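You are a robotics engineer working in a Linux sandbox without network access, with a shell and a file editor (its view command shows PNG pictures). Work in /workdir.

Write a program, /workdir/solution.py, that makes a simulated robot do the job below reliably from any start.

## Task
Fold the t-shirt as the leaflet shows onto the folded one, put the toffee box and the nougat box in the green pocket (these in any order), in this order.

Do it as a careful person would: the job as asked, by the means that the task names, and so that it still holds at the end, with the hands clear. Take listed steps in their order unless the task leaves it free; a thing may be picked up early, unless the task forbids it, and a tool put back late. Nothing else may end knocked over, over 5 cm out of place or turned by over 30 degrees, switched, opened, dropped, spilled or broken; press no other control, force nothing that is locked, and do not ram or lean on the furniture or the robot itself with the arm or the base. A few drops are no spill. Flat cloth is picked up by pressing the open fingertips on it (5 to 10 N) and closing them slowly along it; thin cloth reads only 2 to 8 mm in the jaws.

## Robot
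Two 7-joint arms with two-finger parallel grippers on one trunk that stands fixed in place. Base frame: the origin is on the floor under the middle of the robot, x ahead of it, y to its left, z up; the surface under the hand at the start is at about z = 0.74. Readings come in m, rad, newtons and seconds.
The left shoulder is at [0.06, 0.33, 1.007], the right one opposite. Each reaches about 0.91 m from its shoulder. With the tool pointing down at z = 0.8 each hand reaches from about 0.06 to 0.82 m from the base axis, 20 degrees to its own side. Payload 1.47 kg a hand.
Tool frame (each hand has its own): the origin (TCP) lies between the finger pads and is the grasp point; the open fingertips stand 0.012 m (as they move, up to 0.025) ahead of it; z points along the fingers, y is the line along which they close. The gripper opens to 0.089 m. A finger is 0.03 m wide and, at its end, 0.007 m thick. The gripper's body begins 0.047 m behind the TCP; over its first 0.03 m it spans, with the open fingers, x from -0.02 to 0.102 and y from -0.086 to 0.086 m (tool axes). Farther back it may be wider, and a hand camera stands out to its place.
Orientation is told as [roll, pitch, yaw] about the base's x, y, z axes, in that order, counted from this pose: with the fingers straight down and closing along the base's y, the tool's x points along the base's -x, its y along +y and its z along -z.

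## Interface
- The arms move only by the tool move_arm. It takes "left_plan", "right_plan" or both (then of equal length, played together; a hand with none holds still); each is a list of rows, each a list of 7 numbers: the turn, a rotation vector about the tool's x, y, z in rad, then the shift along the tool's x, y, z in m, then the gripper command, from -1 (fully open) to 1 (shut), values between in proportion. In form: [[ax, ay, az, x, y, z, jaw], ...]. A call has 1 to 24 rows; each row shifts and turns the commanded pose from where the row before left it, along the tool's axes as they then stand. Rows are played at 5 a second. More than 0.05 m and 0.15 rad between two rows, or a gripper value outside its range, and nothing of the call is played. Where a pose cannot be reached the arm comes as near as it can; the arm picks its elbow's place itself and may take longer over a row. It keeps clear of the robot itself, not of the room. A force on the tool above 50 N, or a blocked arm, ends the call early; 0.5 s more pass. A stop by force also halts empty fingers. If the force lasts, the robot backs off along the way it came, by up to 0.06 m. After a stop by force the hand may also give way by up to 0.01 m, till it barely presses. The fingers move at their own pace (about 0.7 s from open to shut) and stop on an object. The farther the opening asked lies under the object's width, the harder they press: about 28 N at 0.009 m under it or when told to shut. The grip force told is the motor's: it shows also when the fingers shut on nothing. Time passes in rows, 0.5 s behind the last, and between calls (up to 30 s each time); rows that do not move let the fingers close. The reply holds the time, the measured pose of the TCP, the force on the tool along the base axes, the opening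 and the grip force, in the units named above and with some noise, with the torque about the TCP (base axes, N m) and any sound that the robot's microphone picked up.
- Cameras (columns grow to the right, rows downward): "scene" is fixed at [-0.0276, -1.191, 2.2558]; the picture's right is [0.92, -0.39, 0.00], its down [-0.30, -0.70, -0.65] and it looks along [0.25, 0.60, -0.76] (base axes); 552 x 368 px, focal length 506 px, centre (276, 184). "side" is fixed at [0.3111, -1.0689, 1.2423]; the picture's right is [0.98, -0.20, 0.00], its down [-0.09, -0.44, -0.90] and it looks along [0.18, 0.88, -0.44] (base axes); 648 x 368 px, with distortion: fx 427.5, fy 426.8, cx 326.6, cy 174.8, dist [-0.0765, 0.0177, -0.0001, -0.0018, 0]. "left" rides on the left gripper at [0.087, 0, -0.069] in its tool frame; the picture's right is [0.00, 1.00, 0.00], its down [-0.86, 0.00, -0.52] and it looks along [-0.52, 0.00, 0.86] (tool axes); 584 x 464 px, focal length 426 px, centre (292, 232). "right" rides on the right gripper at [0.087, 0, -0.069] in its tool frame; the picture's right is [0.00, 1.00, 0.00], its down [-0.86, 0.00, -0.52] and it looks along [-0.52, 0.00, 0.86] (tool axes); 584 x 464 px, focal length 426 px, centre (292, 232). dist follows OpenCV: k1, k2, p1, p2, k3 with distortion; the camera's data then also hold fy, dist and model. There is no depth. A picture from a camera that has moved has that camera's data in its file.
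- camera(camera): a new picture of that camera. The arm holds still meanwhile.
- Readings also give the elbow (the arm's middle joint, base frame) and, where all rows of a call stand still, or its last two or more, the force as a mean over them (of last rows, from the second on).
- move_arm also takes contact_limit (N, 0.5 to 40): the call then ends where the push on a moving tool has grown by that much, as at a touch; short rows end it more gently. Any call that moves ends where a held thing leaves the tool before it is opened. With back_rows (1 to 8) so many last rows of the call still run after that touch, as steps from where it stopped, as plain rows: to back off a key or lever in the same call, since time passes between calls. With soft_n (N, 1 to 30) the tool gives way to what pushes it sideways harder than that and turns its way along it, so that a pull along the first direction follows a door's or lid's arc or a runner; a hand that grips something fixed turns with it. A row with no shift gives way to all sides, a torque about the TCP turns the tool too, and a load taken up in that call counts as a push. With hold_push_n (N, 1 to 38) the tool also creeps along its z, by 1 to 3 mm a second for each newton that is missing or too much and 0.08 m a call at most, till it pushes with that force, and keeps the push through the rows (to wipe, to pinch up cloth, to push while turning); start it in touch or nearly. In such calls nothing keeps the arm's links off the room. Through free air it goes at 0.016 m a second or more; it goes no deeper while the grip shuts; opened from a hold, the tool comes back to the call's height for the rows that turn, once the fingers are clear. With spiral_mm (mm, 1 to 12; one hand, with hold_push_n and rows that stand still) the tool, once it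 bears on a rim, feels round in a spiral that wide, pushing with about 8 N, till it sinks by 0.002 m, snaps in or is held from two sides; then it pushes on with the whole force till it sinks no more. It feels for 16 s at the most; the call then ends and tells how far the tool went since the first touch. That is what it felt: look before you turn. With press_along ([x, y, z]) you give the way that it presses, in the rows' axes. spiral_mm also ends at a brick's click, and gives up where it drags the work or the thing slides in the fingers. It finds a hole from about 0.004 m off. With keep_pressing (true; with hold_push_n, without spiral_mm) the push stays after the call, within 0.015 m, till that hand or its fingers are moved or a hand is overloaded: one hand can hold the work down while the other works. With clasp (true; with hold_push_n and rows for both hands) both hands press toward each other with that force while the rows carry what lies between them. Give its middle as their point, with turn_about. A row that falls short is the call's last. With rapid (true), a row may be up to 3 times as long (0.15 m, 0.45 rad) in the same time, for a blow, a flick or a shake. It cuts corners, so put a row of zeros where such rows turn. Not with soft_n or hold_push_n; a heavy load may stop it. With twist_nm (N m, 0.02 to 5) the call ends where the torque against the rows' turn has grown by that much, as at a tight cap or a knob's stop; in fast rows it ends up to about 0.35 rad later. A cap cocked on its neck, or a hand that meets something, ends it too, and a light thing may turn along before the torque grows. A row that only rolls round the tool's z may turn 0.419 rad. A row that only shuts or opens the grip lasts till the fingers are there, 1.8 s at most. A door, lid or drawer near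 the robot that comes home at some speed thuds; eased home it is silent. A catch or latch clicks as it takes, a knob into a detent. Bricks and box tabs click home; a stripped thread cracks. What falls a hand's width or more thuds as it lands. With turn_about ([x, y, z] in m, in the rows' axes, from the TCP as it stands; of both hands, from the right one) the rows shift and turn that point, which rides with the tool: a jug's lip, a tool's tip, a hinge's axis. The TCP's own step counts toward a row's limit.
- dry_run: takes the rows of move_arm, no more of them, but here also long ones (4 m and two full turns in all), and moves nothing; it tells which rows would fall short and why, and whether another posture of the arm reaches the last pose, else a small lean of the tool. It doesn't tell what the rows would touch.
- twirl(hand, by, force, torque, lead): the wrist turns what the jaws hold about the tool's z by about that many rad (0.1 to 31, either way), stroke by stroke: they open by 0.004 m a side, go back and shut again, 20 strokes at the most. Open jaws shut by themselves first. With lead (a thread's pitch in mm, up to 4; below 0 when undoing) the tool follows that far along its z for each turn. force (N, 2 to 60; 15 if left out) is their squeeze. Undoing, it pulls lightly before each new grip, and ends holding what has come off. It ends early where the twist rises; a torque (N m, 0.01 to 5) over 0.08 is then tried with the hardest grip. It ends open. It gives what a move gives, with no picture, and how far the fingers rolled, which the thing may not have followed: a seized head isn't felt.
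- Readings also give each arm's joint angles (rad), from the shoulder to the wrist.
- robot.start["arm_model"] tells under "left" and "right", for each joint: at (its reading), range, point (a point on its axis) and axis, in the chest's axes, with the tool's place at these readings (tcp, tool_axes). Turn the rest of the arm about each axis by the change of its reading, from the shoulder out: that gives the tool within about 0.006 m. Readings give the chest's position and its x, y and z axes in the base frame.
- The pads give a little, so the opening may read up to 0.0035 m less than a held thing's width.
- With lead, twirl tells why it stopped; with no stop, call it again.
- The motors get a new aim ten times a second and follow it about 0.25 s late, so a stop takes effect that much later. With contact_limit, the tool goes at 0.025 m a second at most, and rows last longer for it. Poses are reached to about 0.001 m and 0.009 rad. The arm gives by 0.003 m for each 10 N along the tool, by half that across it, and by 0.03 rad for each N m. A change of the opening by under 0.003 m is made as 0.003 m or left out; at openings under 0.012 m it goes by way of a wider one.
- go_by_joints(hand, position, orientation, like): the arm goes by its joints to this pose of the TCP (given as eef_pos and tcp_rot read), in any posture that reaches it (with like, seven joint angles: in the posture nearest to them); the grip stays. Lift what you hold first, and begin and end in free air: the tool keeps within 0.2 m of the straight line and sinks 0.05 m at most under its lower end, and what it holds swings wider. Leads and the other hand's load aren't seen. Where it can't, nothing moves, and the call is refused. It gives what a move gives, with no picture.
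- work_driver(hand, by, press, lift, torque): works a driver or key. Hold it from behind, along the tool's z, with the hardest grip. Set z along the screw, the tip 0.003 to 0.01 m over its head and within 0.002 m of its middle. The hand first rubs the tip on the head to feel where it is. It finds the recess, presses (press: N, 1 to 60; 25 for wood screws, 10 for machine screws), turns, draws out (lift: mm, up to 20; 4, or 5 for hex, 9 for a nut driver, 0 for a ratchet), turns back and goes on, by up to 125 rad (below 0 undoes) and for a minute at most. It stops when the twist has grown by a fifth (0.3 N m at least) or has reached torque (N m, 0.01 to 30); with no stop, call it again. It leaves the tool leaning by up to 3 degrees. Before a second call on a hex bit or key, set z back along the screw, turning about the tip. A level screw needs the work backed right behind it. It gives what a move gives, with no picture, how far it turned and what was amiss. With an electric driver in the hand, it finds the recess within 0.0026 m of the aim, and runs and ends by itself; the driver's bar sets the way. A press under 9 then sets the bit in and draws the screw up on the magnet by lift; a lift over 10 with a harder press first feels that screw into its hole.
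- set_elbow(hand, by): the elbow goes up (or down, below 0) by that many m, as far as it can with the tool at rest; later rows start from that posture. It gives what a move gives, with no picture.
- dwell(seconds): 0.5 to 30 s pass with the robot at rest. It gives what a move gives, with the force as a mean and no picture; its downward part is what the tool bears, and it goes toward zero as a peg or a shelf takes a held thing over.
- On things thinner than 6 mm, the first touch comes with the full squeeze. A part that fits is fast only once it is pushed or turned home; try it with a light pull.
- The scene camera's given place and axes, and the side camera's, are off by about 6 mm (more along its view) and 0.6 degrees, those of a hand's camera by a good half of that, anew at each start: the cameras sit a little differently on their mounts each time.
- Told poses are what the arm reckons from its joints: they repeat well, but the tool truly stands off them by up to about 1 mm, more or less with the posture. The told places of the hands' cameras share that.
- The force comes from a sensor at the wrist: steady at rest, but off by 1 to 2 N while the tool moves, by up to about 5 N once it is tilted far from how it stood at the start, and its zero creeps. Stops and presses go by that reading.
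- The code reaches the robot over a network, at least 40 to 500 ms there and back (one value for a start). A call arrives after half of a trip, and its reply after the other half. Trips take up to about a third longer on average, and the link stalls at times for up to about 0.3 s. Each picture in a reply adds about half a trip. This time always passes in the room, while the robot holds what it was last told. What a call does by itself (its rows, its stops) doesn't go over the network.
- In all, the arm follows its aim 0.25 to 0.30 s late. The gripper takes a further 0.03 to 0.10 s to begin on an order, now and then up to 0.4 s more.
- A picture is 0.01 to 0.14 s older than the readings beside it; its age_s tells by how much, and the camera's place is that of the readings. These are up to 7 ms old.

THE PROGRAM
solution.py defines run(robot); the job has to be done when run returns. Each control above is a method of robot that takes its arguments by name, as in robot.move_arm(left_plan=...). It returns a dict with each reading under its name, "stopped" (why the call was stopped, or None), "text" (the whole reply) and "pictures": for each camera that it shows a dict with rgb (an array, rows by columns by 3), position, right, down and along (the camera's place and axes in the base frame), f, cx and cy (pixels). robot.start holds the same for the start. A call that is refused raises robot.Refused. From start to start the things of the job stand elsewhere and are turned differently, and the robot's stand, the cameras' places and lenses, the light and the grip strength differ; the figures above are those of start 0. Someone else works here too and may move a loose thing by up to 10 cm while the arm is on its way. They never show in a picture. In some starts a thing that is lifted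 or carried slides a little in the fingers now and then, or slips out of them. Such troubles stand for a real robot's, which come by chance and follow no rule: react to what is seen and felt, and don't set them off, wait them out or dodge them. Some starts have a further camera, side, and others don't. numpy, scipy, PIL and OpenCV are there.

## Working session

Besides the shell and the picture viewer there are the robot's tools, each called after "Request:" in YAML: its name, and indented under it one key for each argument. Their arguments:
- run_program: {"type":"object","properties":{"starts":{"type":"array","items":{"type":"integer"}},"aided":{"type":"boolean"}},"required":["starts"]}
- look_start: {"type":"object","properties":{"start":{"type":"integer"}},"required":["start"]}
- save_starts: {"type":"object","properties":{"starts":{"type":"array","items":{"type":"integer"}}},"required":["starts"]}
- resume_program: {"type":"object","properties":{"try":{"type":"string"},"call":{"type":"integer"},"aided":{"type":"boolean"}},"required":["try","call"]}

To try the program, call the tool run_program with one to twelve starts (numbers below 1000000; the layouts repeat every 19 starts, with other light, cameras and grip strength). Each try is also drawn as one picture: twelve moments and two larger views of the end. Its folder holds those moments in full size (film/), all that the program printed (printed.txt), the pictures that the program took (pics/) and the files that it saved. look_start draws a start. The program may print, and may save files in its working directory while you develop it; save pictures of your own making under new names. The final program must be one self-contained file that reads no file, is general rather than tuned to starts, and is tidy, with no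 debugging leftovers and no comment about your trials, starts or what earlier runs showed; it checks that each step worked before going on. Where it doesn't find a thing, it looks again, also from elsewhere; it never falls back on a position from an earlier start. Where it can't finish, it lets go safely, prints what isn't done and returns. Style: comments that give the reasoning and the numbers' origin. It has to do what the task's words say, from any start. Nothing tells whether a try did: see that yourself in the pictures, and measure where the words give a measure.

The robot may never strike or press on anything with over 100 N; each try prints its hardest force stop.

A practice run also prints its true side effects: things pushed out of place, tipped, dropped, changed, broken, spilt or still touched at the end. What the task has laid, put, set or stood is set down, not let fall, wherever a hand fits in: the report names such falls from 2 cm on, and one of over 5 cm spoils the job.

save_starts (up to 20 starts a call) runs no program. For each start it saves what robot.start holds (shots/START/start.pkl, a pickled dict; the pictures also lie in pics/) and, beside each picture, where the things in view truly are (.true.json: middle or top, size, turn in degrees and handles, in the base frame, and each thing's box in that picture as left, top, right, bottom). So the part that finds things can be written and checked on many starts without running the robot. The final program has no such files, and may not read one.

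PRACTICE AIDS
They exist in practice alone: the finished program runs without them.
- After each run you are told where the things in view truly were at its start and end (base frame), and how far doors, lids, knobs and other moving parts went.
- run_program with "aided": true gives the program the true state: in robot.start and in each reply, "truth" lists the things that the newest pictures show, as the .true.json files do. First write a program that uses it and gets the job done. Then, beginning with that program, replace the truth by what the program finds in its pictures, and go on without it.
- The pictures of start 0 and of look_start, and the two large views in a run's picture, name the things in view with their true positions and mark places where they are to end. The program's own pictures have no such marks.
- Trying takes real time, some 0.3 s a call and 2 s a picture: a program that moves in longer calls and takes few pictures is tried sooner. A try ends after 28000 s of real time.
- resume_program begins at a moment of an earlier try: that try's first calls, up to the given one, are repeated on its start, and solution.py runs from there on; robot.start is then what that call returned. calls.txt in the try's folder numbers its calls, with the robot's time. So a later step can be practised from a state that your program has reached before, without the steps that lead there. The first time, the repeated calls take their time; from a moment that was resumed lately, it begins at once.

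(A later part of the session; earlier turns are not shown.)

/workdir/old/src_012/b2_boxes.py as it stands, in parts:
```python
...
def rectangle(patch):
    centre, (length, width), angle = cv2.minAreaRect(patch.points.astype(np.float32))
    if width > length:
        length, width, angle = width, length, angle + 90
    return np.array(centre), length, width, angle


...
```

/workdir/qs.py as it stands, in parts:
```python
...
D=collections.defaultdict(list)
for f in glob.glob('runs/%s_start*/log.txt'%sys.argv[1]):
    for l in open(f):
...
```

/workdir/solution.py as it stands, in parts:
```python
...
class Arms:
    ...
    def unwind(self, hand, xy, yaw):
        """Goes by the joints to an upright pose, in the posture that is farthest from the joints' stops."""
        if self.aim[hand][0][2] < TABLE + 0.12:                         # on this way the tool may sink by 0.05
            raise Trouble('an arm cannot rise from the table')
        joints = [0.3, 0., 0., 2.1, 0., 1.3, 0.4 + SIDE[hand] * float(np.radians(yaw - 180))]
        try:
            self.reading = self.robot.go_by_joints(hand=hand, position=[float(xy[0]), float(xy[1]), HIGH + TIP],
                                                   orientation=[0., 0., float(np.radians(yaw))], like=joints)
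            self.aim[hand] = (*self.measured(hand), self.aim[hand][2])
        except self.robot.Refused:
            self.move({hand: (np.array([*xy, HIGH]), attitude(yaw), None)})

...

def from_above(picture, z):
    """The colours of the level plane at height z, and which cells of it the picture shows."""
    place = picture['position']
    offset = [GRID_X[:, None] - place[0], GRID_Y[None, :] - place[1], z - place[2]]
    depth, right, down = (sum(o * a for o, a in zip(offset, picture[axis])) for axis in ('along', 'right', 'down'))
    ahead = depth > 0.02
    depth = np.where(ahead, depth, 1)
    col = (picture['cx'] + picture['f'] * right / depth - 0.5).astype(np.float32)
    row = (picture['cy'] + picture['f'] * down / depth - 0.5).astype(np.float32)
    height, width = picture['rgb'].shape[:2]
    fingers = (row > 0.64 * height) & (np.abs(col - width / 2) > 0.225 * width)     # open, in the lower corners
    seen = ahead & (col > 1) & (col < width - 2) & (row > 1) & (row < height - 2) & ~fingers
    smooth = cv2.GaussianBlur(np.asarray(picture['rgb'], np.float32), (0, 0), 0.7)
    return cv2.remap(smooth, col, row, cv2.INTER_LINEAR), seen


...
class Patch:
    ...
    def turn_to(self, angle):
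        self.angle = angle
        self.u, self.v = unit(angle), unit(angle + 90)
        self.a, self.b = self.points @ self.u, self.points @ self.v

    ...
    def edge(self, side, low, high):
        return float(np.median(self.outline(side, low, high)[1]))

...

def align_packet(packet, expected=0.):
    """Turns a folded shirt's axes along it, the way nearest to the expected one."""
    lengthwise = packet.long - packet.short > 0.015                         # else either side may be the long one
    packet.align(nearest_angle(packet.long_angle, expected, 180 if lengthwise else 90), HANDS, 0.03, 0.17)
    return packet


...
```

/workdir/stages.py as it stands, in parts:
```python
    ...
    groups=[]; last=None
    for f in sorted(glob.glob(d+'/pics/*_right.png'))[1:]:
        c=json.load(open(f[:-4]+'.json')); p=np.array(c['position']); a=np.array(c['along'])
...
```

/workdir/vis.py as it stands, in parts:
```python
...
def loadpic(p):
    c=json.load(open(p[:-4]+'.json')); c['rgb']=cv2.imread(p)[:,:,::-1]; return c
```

```bash
cd /workdir; cat runs/044_start*/printed.txt | head; cat > ev.py <<'E'
import sys,glob,re,json,cv2,numpy as np,vis,runpy
S=runpy.run_path('old/r044/solution.py')
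PILES={0:(.361,-.505,5.5),1:(.53,-.356,6),2:(.356,-.354,-3),3:(.452,-.389,1),5:(.375,-.517,5),7:(.434,-.493,-8.5),8:(.425,-.497,-7),12:(.413,-.534,6),13:(.479,-.471,-15),15:(.372,-.496,-5.5),17:(.379,-.454,-13.5),18:(.516,-.342,1),11:(.411,-.48,1),16:(.375,-.483,0)}
ims=[]
for d in sorted(glob.glob('runs/%s_start*'%sys.argv[1]),key=lambda d:int(d.split('start')[1])):
    n=int(d.split('start')[1]); P=[]
    for f in sorted(glob.glob(d+'/pics/*_right.png')):
        p=vis.loadpic(f); pos=np.array(p['position'])
        if pos[1]<-.27 and p['along'][2]<-.97 and abs(p['right'][1])>.97 and pos[2]>1.17: P.append((f,p))
    def outline(p,z):
        p={k:(np.array(v) if isinstance(v,list) else v) for k,v in p.items()}
        rgb,seen=S['from_above'](p,z); c=S['patches'](S['is_red'](rgb),seen,.02)
        c=[q for q in c if q.centre[1]<-.27 and not len(q.cut)]
        return c[0] if c else None
    P=[(f,p) for f,p in P if outline(p,.773)]
    pile=S['align_packet'](outline(P[0][1],.76)); p=[q for f,q in P if abs(q['position'][2]-1.21)<.012][-1]
    b=outline(p,.775); b.turn_to(pile.angle)
    lr=[s*(b.edge(k,pile.near+.03,pile.far-.04)-getattr(pile,k)) for k,s in(('left',1),('right',-1))]
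    print(n,n%19,'over L R far near %5.0f %3.0f %3.0f %3.0f'%tuple(1000*np.array([*lr,b.a.max()-pile.far,pile.near-b.a.min()])),' maxL maxR %3.0f %3.0f'%(1000*(b.b.max()-pile.b.max()),1000*(pile.b.min()-b.b.min())),' union %.3f x %.3f fill %.2f'%(np.ptp(b.b),np.ptp(b.a),b.area/np.ptp(b.b)/np.ptp(b.a)),' calls',len(open(d+'/calls.txt').readlines()),open(d+'/printed.txt').read().strip())
    N=370;h=.15;t=h-(np.arange(N)+.5)*2*h/N
    W=pile.centre+t[:,None,None]*pile.u+t[None,:,None]*pile.v
    off=np.dstack([W,np.full((N,N),.775)])-p['position']; dp=off@np.array(p['along'])
    im=cv2.remap(np.ascontiguousarray(p['rgb'][...,::-1]),(p['cx']+p['f']*(off@np.array(p['right']))/dp-.5).astype(np.float32),(p['cy']+p['f']*(off@np.array(p['down']))/dp-.5).astype(np.float32),cv2.INTER_CUBIC)
    k=N/2/h; cv2.rectangle(im,(int(N/2-.09*k),int(N/2-.11*k)),(int(N/2+.09*k),int(N/2+.11*k)),(0,255,255),1)
    cv2.putText(im,'%d (%d)'%(n,n%19),(4,16),0,.5,(0,255,255),1); ims.append(im)
while len(ims)%4: ims.append(ims[0]*0)
cv2.imwrite('v/a.png',np.vstack([np.hstack(ims[i:i+4]) for i in range(0,len(ims),4)]))
E
python3 ev.py 044
```

```text
1007 0 over L R far near     5   4   3   2  maxL maxR   4   5  union 0.189 x 0.223 fill 0.91  calls 209 
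1274 1 over L R far near     6  -0   9  10  maxL maxR   8  -1  union 0.185 x 0.237 fill 0.91  calls 215 
1351 2 over L R far near    11   2   4  -2  maxL maxR  11   2  union 0.192 x 0.220 fill 0.92  calls 212 
1694 3 over L R far near     1  -1   7   8  maxL maxR   2  -3  union 0.179 x 0.233 fill 0.92  calls 200 
1848 5 over L R far near     6   0  -1   5  maxL maxR  10  -2  union 0.188 x 0.221 fill 0.91  calls 190 
1926 7 over L R far near     5  -0   4  14  maxL maxR   6  10  union 0.197 x 0.237 fill 0.85  calls 200 
2155 8 over L R far near     7   1   2  -2  maxL maxR   8   1  union 0.187 x 0.216 fill 0.91  calls 199 
2425 12 over L R far near     8   3   9  11  maxL maxR  10   2  union 0.193 x 0.237 fill 0.88  calls 203 
2502 13 over L R far near     6   9   9  12  maxL maxR  16  10  union 0.205 x 0.239 fill 0.85  calls 224 
2846 15 over L R far near    12  -3   3   8  maxL maxR  13  -2  union 0.192 x 0.230 fill 0.90  calls 192 
2886 17 over L R far near     7   5   4   2  maxL maxR  10   5  union 0.195 x 0.224 fill 0.90  calls 205 
3115 18 over L R far near     3   5   2   1  maxL maxR   4   6  union 0.190 x 0.222 fill 0.92  calls 248 
```

View /workdir/v/a.png

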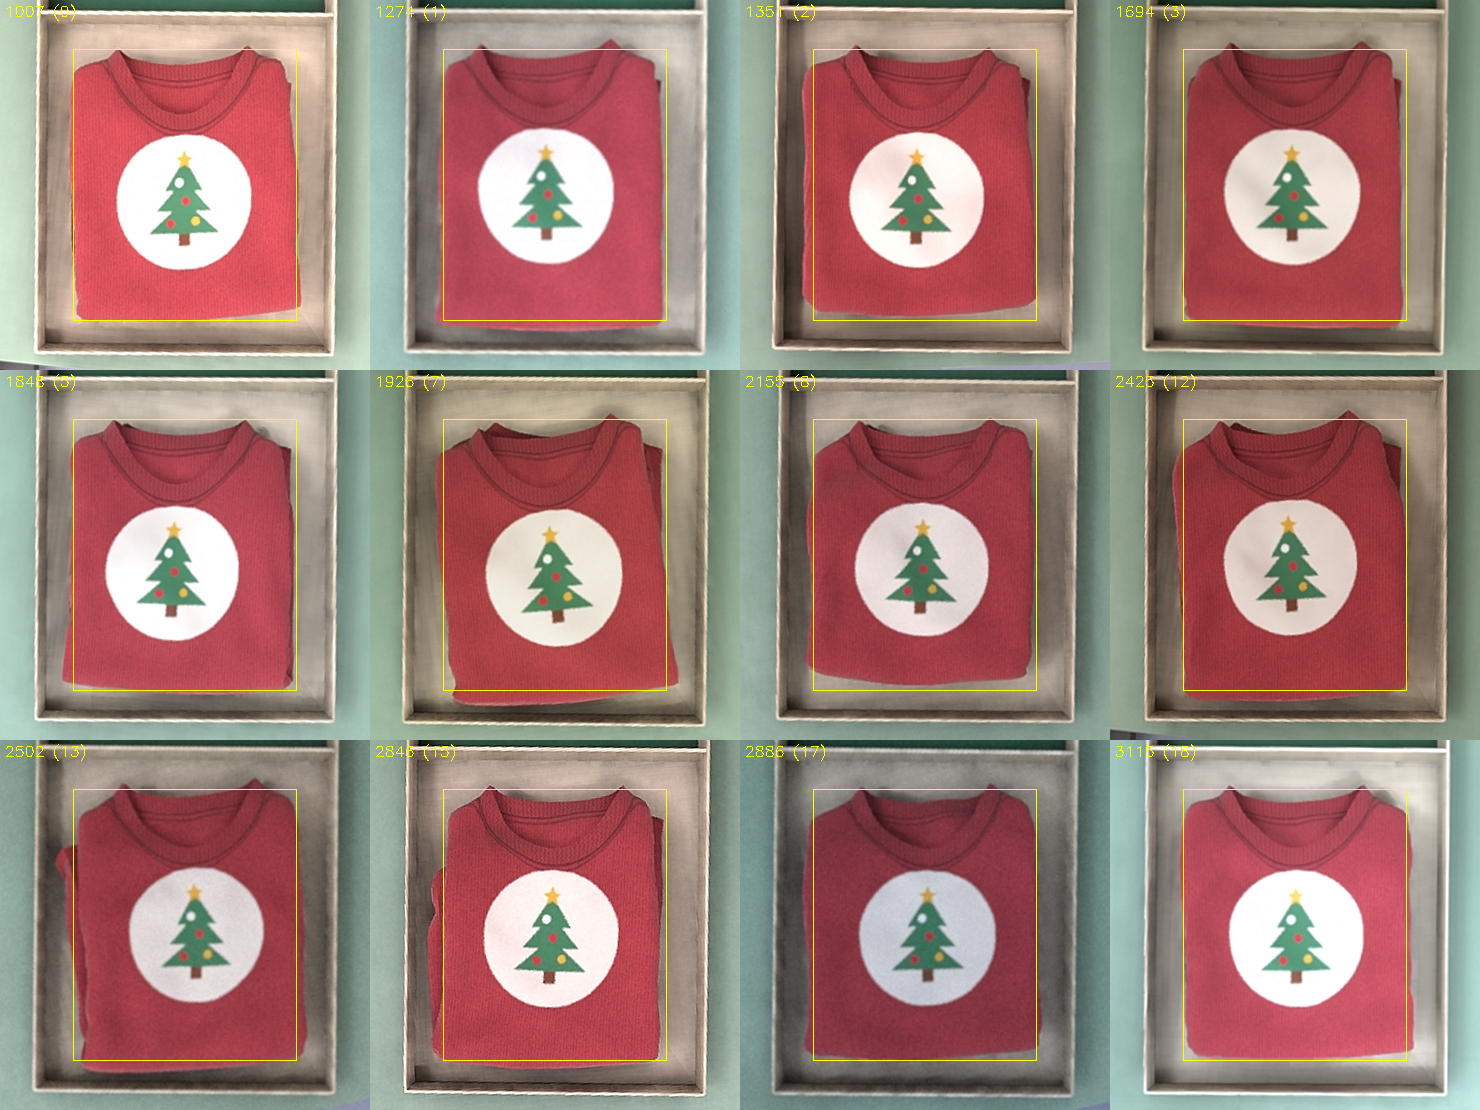

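```bash
cd /workdir && ls && wc -l solution.py && cat solution.py | sed -n 1,420p
```

```text
__pycache__
build.sh
e1.py
e2.py
e3.py
e4.py
e5.py
e6.py
e7.py
ev.py
ff.py
final.sh
idlib.py
ids.py
lay.py
lg.py
lib0.py
lib1.py
mont.py
old
pics
qs.py
queue.txt
res.sh
rr.py
runs
shots
snaps.py
solution.py
src
stages.py
start0
summ.py
tb2.py
tb3.py
tbox.py
tops.py
tpocket.py
treach.py
v
vis.py
1045 solution.py
"""Fold the t-shirt onto the folded one, then put the two sweet boxes into the green pocket.

The shirt is folded as the leaflet shows: face down, sides in, hem to collar, front up. Before each
step a hand camera measures it afresh, and its outline tells whether the step before has worked.
Lengths are in m and angles in degrees, in the base frame unless told otherwise.
"""
import cv2
import numpy as np
from scipy.spatial.transform import Rotation

HANDS = ('left', 'right')
SIDE = {'left': 1, 'right': -1}
TABLE = 0.74


class Trouble(Exception):
    """A step did not go as planned."""


def unit(angle):
    return np.array([np.cos(np.radians(angle)), np.sin(np.radians(angle))])


def nearest_angle(angle, wanted, period=180):
    """Of the directions of a line (or, with period 90, of a rectangle's sides), the one nearest to the wanted angle."""
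    return wanted + (angle - wanted + period / 2) % period - period / 2


# ---------------------------------------------------------------------------------------- the arms
# A pose is (place of the fingertips, tool axes as columns, opening); None keeps the present value.

TIP = 0.025                         # fingertips ahead of the TCP
FINGER = 0.007                      # thickness of a fingertip
OPEN = 0.089
HIGH = TABLE + 0.26                 # fingertips well above everything but the leaflet
DOWN = np.diag([-1., 1., -1.])      # tool axes at roll = pitch = yaw = 0
# By the arm model the elbow spans 0.65 when straight and about 0.17 when folded to its stop.
NEAREST, FARTHEST = 0.19, 0.625


def shoulder(hand):
    return np.array([0.06, 0.33 * SIDE[hand], 1.007])


def away(hand, place):
    """The level direction from the shoulder to this place."""
    way = np.array(place[:2]) - shoulder(hand)[:2]
    return way / np.linalg.norm(way)


def attitude(yaw=0., lean=(0, 0)):
    """Tool axes at this yaw, with the fingers slanted toward +x and +y by lean."""
    slant = Rotation.from_rotvec(np.radians([lean[1], -lean[0], 0.]))
    return (slant * Rotation.from_euler('z', yaw, degrees=True)).as_matrix() @ DOWN


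def stretch(hand, tip, axes):
    """What the elbow must span. The wrist lies 0.272 behind the tips and 0.076 aside (arm model)."""
    wrist = tip - 0.272 * axes[:, 2] - shoulder(hand)
    along = wrist @ axes[:, 2]
    return np.hypot(np.linalg.norm(wrist - along * axes[:, 2]) - 0.076, along)


def beyond_reach(hand, tip, axes):
    span = stretch(hand, tip, axes)
    return max(NEAREST - span, span - FARTHEST, 0)


def pose(hand, xy, z, yaw, lean=(0, 0), gap=0., toward=None):
    """The pose with the lowest fingertip corner at height z, slanted further only if reach asks for it.

    That further slant goes along the line from the shoulder, or along toward if this is given.
    """
    tip, axes = np.array([xy[0], xy[1], z], float), attitude(yaw, lean)
    pivot = np.cross(axes[:, 2], tip - shoulder(hand) if toward is None else [*toward, 0])
    pivot *= (1 if stretch(hand, tip, axes) > 0.4 else -1) / np.linalg.norm(pivot)
    tried = Rotation.from_rotvec(np.radians(np.arange(61))[:, None] * pivot).as_matrix() @ axes
    axes = min(tried, key=lambda slanted: beyond_reach(hand, tip, slanted))
    tip[2] += 0.015 * abs(axes[2, 0]) + gap / 2 * abs(axes[2, 1])       # a finger is 0.03 wide
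    return tip, axes, gap


class Arms:
    """Turns poses in the base frame into the relative rows that the robot takes."""

    def __init__(self, robot):
        self.robot = robot
        self.reading = robot.start
        self.aim = {hand: (*self.measured(hand), self.gap(hand)) for hand in HANDS}

    def measured(self, hand):
        axes = Rotation.from_euler('xyz', self.reading[hand + '_tcp_rot']).as_matrix() @ DOWN
        return np.array(self.reading[hand + '_eef_pos']) + TIP * axes[:, 2], axes

    def gap(self, hand):
        return self.reading[hand + '_finger_gap']

    def force(self, hand):
        return np.array(self.reading[hand + '_force'])

    def picture(self, camera):
        reply = self.robot.camera(camera=camera)
        return reply['pictures'][camera]

    def shifted(self, hand, by, gap=None):
        return self.aim[hand][0] + by, None, gap

    def stages(self, keys, step):
        """Cuts the straight ways between key poses into steps that fit into a row each."""
        now = {hand: self.aim[hand] for hand in keys[0]}
        stages = []
        for key in keys:
            goal = {h: tuple(old if new is None else new for old, new in zip(now[h], key[h])) for h in now}
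            spin = {h: Rotation.from_matrix(goal[h][1] @ now[h][1].T).as_rotvec() for h in now}
            turn = max(np.linalg.norm(spin[h]) for h in now)
            way = max(np.linalg.norm(goal[h][0] - now[h][0]) for h in now) + TIP * turn
            count = max(1, int(np.ceil(max(way / step, turn / 0.145))))
            for share in np.arange(1, count + 1) / count:
                stages.append({h: (now[h][0] + share * (goal[h][0] - now[h][0]),
                                   Rotation.from_rotvec(share * spin[h]).as_matrix() @ now[h][1],
                                   goal[h][2]) for h in now})
            now = goal
        return stages

    def play(self, stages, options):
        """One call of move_arm. Tells whether the hands got there."""
        plans = {hand + '_plan': [] for hand in stages[0]}
        for stage in stages:
            for hand, (tip, axes, gap) in stage.items():
                old_tip, old_axes, _ = self.aim[hand]
                shift = (tip - TIP * axes[:, 2]) - (old_tip - TIP * old_axes[:, 2])
                row = [*Rotation.from_matrix(old_axes.T @ axes).as_rotvec(), *(old_axes.T @ shift),
                       np.clip(1 - 2 * gap / OPEN, -1, 1)]
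                plans[hand + '_plan'].append([float(value) for value in row])
                self.aim[hand] = (tip, axes, gap)
        self.reading = self.robot.move_arm(**plans, **options)
        arrived = True
        for hand in stages[0]:
            # Rows count from the pose that the robot has been told, so the aim here must follow that.
            tip, axes, gap = self.aim[hand]
            real_tip, real_axes = self.measured(hand)
            off = np.linalg.norm(real_tip - tip)
            if 'hold_push_n' in options and not self.reading['stopped']:
                way = axes @ options.get('press_along', [0, 0, 1])
                give = 0.0003 * self.force(hand)                        # 3 mm for each 10 N
                self.aim[hand] = (tip + way * (way @ (real_tip - tip - give)), axes, gap)
            elif off > 0.012 or self.reading['stopped']:
                self.aim[hand] = (real_tip, real_axes, gap)
                arrived = False
            elif off > 0.002 and np.linalg.norm(self.force(hand)) < 2.5:
                self.aim[hand] = (real_tip, axes, gap)
        return arrived

    def move(self, *keys, step=0.048, may_stop=False, **options):
        """Takes the hands through the key poses ({hand: pose} each), at most step in a row."""
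        stages = self.stages(keys, step)
        while stages:
            played, stages = stages[:24], stages[24:]
            arrived = self.play(played, options)
            if not arrived and not self.reading['stopped']:
                # With a nearly straight wrist the arm can lag; a second go lets it find its posture.
                arrived = self.play(self.stages(played[-1:], min(step, 0.02))[:24], options)
            if not arrived:
                if may_stop:
                    return
                raise Trouble('the arm was ' + (self.reading['stopped'] or 'short of its aim'))

    def press(self, hand, force, *keys):
        """Moves through the poses while the fingertips push straight down with this force."""
        down = [float(value) for value in self.aim[hand][1].T @ [0, 0, -1]]
        self.move(*({hand: key} for key in keys), hold_push_n=force, press_along=down)

    def unwind(self, hand, xy, yaw):
        """Goes by the joints to an upright pose, in the posture that is farthest from the joints' stops."""
        if self.aim[hand][0][2] < TABLE + 0.12:                         # on this way the tool may sink by 0.05
            raise Trouble('an arm cannot rise from the table')
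        joints = [0.3, 0., 0., 2.1, 0., 1.3, 0.4 + SIDE[hand] * float(np.radians(yaw - 180))]
        try:
            self.reading = self.robot.go_by_joints(hand=hand, position=[float(xy[0]), float(xy[1]), HIGH + TIP],
                                                   orientation=[0., 0., float(np.radians(yaw))], like=joints)
            self.aim[hand] = (*self.measured(hand), self.aim[hand][2])
        except self.robot.Refused:
            self.move({hand: (np.array([*xy, HIGH]), attitude(yaw), None)})

    def get_ready(self, left_yaw, right_yaw):
        """Both hands up and apart, turned as the next step needs them."""
        places = {'left': (0.42, max(self.aim['left'][0][1], 0.25)), 'right': (0.40, -0.3)}
        self.move({hand: (np.array([*places[hand], HIGH]), None, OPEN) for hand in HANDS}, may_stop=True)
        self.unwind('right', places['right'], right_yaw)
        self.unwind('left', (0.42, 0.25), left_yaw)

    def let_go(self):
        """After a mishap: lowers what a hand may hold, opens, and rises clear of it."""
        holding = [hand for hand in HANDS if self.aim[hand][2] == 0 and self.gap(hand) > 0.001]
        if holding:
            self.move({hand: self.shifted(hand, [0, 0, TABLE - self.aim[hand][0][2]]) for hand in holding},
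                      contact_limit=4, may_stop=True)
        self.move({hand: (None, None, max(self.gap(hand) + 0.01, 0.03)) for hand in HANDS}, may_stop=True)
        for hand in HANDS:
            tip, axes, _ = self.aim[hand]
            if tip[2] < TABLE + 0.15:
                # Back along the fingers and up: that frees them, and bends an outstretched arm.
                self.move({hand: self.shifted(hand, -0.05 * axes[:, 2])}, may_stop=True)
                self.move({hand: self.shifted(hand, [0, 0, 0.12] - 0.06 * np.append(away(hand, tip), 0))}, may_stop=True)


# ------------------------------------------------------------------------------------------ seeing
# All things lie flat at known heights, so a picture can be redrawn as a map with 1 mm cells.

CELL = 0.001
GRID_X = np.arange(0.10, 1.00, CELL)
GRID_Y = np.arange(-0.80, 0.75, CELL)


def from_above(picture, z):
    """The colours of the level plane at height z, and which cells of it the picture shows."""
    place = picture['position']
    offset = [GRID_X[:, None] - place[0], GRID_Y[None, :] - place[1], z - place[2]]
    depth, right, down = (sum(o * a for o, a in zip(offset, picture[axis])) for axis in ('along', 'right', 'down'))
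    ahead = depth > 0.02
    depth = np.where(ahead, depth, 1)
    col = (picture['cx'] + picture['f'] * right / depth - 0.5).astype(np.float32)
    row = (picture['cy'] + picture['f'] * down / depth - 0.5).astype(np.float32)
    height, width = picture['rgb'].shape[:2]
    fingers = (row > 0.64 * height) & (np.abs(col - width / 2) > 0.225 * width)     # open, in the lower corners
    seen = ahead & (col > 1) & (col < width - 2) & (row > 1) & (row < height - 2) & ~fingers
    smooth = cv2.GaussianBlur(np.asarray(picture['rgb'], np.float32), (0, 0), 0.7)
    return cv2.remap(smooth, col, row, cv2.INTER_LINEAR), seen


def mosaic(pictures, z):
    """One map from several pictures; the later ones go on top."""
    rgb, seen = from_above(pictures[-1], z)
    for picture in pictures[-2::-1]:
        more_rgb, more_seen = from_above(picture, z)
        rgb = np.where(seen[..., None], rgb, more_rgb)
        seen |= more_seen
    return rgb, seen


# Colours are judged by ratios, which shadows and exposure leave alone.

def is_red(rgb):
    """The cloth reads 0.3 and more on this scale, the beige tray about 0.05, the table below 0."""
    return (rgb[..., 0] - rgb[..., 1]) / (rgb[..., 0] + rgb[..., 1] + 10) > 0.15


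def greenness(rgb):
    return (rgb[..., 1] - (rgb[..., 0] + rgb[..., 2]) / 2) / (rgb.sum(-1) + 10)


def yellowness(rgb):
    return (rgb[..., 0] - rgb[..., 2]) / (rgb.sum(-1) + 10)


def cells(mask):
    i, j = np.nonzero(mask)
    return np.stack([GRID_X[i], GRID_Y[j]], 1)


def grown(mask, by):
    size = 2 * round(by / CELL) + 1
    return cv2.dilate(mask.astype(np.uint8), np.ones((size, size), np.uint8)) > 0


def patches(mask, seen, least_area):
    """The connected parts of a mask, with specks dropped and holes (print, logo) filled."""
    mask = cv2.morphologyEx((mask & seen).astype(np.uint8), cv2.MORPH_OPEN, np.ones((3, 3), np.uint8))
    unseen = grown(~seen, 0.003)
    found = []
    for contour in cv2.findContours(mask, cv2.RETR_EXTERNAL, cv2.CHAIN_APPROX_NONE)[0]:
        if cv2.contourArea(contour) * CELL ** 2 > least_area:
            filled = cv2.drawContours(np.zeros_like(mask), [contour], 0, 1, -1) > 0
            found.append(Patch(filled, cells(filled & unseen)))
    return found


class Patch:
    """A thing's outline, measured in axes of its own: a along u (ahead) and b along v (to the left)."""

    def __init__(self, mask, cut):
        self.mask = mask
        self.cut = cut                  # where the outline runs out of the picture
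        self.points = cells(mask)
        self.area = len(self.points) * CELL ** 2
        centre, sides, angle = cv2.minAreaRect(self.points.astype(np.float32))
        self.centre, self.long, self.short = np.array(centre), max(sides), min(sides)
        self.long_angle = angle if sides[0] >= sides[1] else angle + 90
        self.turn_to(self.long_angle)

    def turn_to(self, angle):
        self.angle = angle
        self.u, self.v = unit(angle), unit(angle + 90)
        self.a, self.b = self.points @ self.u, self.points @ self.v

    def world(self, a, b):
        return a * self.u + b * self.v

    def outline(self, side, low, high):
        """The 'left', 'right', 'near' or 'far' border between low and high, every 4 mm."""
        along, across = (self.a, self.b) if side in HANDS else (self.b, self.a)
        sign = 1 if side in ('left', 'far') else -1
        inside = (along >= low) & (along < high)
        if inside.sum() < 20:
            raise Trouble('the cloth has not the expected outline')
        slot = ((along[inside] - low) / 0.004).astype(int)
        outermost = np.full(slot.max() + 1, -np.inf)
        np.maximum.at(outermost, slot, sign * across[inside])
        there = np.nonzero(np.isfinite(outermost))[0]
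        return low + 0.004 * (there + 0.5), sign * outermost[there]

    def edge(self, side, low, high):
        return float(np.median(self.outline(side, low, high)[1]))

    def align(self, guess, sides, start, end):
        """Turns the axes along the straight stretch of these sides, counted from the near end."""
        self.turn_to(guess)
        for _ in range(2):
            slopes = []
            for side in sides:
                along, across = self.outline(side, self.a.min() + start, self.a.min() + end)
                half = len(along) // 2
                slopes.append(np.median((across[-half:] - across[:half]) / (along[-half:] - along[:half])))
            self.turn_to(self.angle + np.degrees(np.arctan(np.mean(slopes))))
        self.near, self.far = self.a.min(), self.a.max()
        self.left, self.right = (self.edge(side, self.near + start, self.near + end) for side in HANDS)
        self.middle = (self.left + self.right) / 2
        return self


def look_down(arms, hand, xy, height, yaw=180):
    """A picture from this height above xy.

    The camera looks 31 degrees off the fingers, so they are slanted by about as much; it then sits
    0.125 above their tips and 0.03 ahead.
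    """
    ahead = unit(yaw - 180)
    arms.move({hand: pose(hand, np.array(xy) - 0.05 * ahead, TABLE + height - 0.135, yaw, 28 * ahead, OPEN)}, may_stop=True)
    return arms.picture(hand)


def find_cloth(arms, xy, height, thickness, least_area=0.02):
    """The red cloth nearest to xy. The right hand looks on from other places till it has seen all of it."""
    xy = np.array(xy, float)
    elsewhere = [xy + step for step in ((-0.12, 0.15), (0.12, 0.1), (0.1, -0.15), (-0.1, -0.15))]
    pictures, view = [], xy
    for _ in range(6):
        pictures.append(look_down(arms, 'right', np.clip(view, (0.3, -0.6), (0.72, 0.2)), height))
        rgb, seen = mosaic(pictures, TABLE + thickness)
        found = [patch for patch in patches(is_red(rgb), seen, least_area) if np.linalg.norm(patch.centre - xy) < 0.27]
        if found:
            cloth = min(found, key=lambda patch: np.linalg.norm(patch.centre - xy))
            if not len(cloth.cut):
                cloth.logo = cloth.mask & ~is_red(rgb)
                return cloth
            view = (cloth.centre + cloth.cut[np.argmax(np.linalg.norm(cloth.cut - view, axis=1))]) / 2
        elif elsewhere:
            view = elsewhere.pop(0)
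    raise Trouble('the red cloth is not in view')


def check_still_there(arms, cloth, thickness, camera='right'):
    """From just above the cloth: someone may have moved it since it was measured."""
    picture = arms.picture(camera)
    rgb, seen = from_above(picture, TABLE + thickness / 2)
    seen &= np.hypot(GRID_X[:, None] - picture['position'][0], GRID_Y[None, :] - picture['position'][1]) < 0.16
    margin = 0.012 + thickness      # the camera's own error, and what a slanted view adds
    gained = is_red(rgb) & ~grown(cloth.mask, margin)
    lost = (rgb[..., 1] > 1.1 * rgb[..., 0] + 10) & ~grown(~cloth.mask | cloth.logo, margin)
    if ((gained | lost) & seen).sum() * CELL ** 2 > 0.0004:
        raise Trouble('the shirt has been moved')


# --------------------------------------------------------------------------------------- the shirt

LENGTH, SPAN = 0.44, 0.52                   # the open shirt: hem to collar, and sleeve tip to sleeve tip
WIDTH = 0.18                                # of the folded shirt, by the leaflet
YAW = {'left': 0, 'right': 180}             # the fingers close along y, the cameras stand clear of each other
CORNER = 0.066                              # middle to a grip at an end: 0.03 wide fingers stay 0.009 inside
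PILE = TABLE + 0.025                        # the top of the folded one, in the tray
STILL = (None, None, None)


def pinch(arms, grips, creep=None):
    """The hands press their open fingertips on the cloth and close them slowly along it.

    With creep, each hand moves that way meanwhile, so that its leading finger stays where it is.
    """
    arms.move(*({hand: (tip + [0, 0, above], axes, gap) for hand, (tip, axes, gap) in grips.items()}
                for above in (0.035, 0.012, 0.)))
    arms.move(*[dict.fromkeys(grips, STILL)] * 3, hold_push_n=7)        # flat cloth wants 5 to 10 N
    # 5 mm a row; the jaws take openings under 0.012 by way of a wider one, so the rest goes in one.
    gap = max(grip[2] for grip in grips.values())
    openings = [*np.linspace(gap, 0.014, int(np.ceil((gap - 0.014) / 0.005)) + 1)[1:], 0.]
    creep = creep or dict.fromkeys(grips, (0, 0, 0))
    arms.move(*({hand: arms.shifted(hand, np.array(creep[hand]) * (gap - max(opening, 0.011)) / 2,
                                    min(opening, grips[hand][2])) for hand in grips}
                for opening in openings), hold_push_n=7)
    check_held(arms, grips)


def check_held(arms, hands=HANDS):
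    """Shut on nothing the jaws read 0; cloth reads 2 mm or more."""
    if min(arms.gap(hand) for hand in hands) < 0.001:
        raise Trouble('a hand has no hold on the cloth')


def hover_over(arms, grips, cloth, thickness):
    """Brings the hands above a far (left) and a near (right) grip; the right stays out of the left arm's way."""
    above = {'left': [0, 0, 0.08], 'right': [0.03, -0.07, 0.08]}
    if 'right' not in grips:
        arms.move({'right': pose('right', (0.35, cloth.centre[1] - 0.25), HIGH, 180, gap=OPEN)})
    arms.move({hand: (tip + above[hand], axes, gap) for hand, (tip, axes, gap) in grips.items()})
    check_still_there(arms, cloth, thickness, 'right' if 'right' in grips else 'left')


def park_left(arms, yaw):
    arms.move({'left': pose('left', (0.42, 0.33), 0.98, yaw, gap=0.04)})
```

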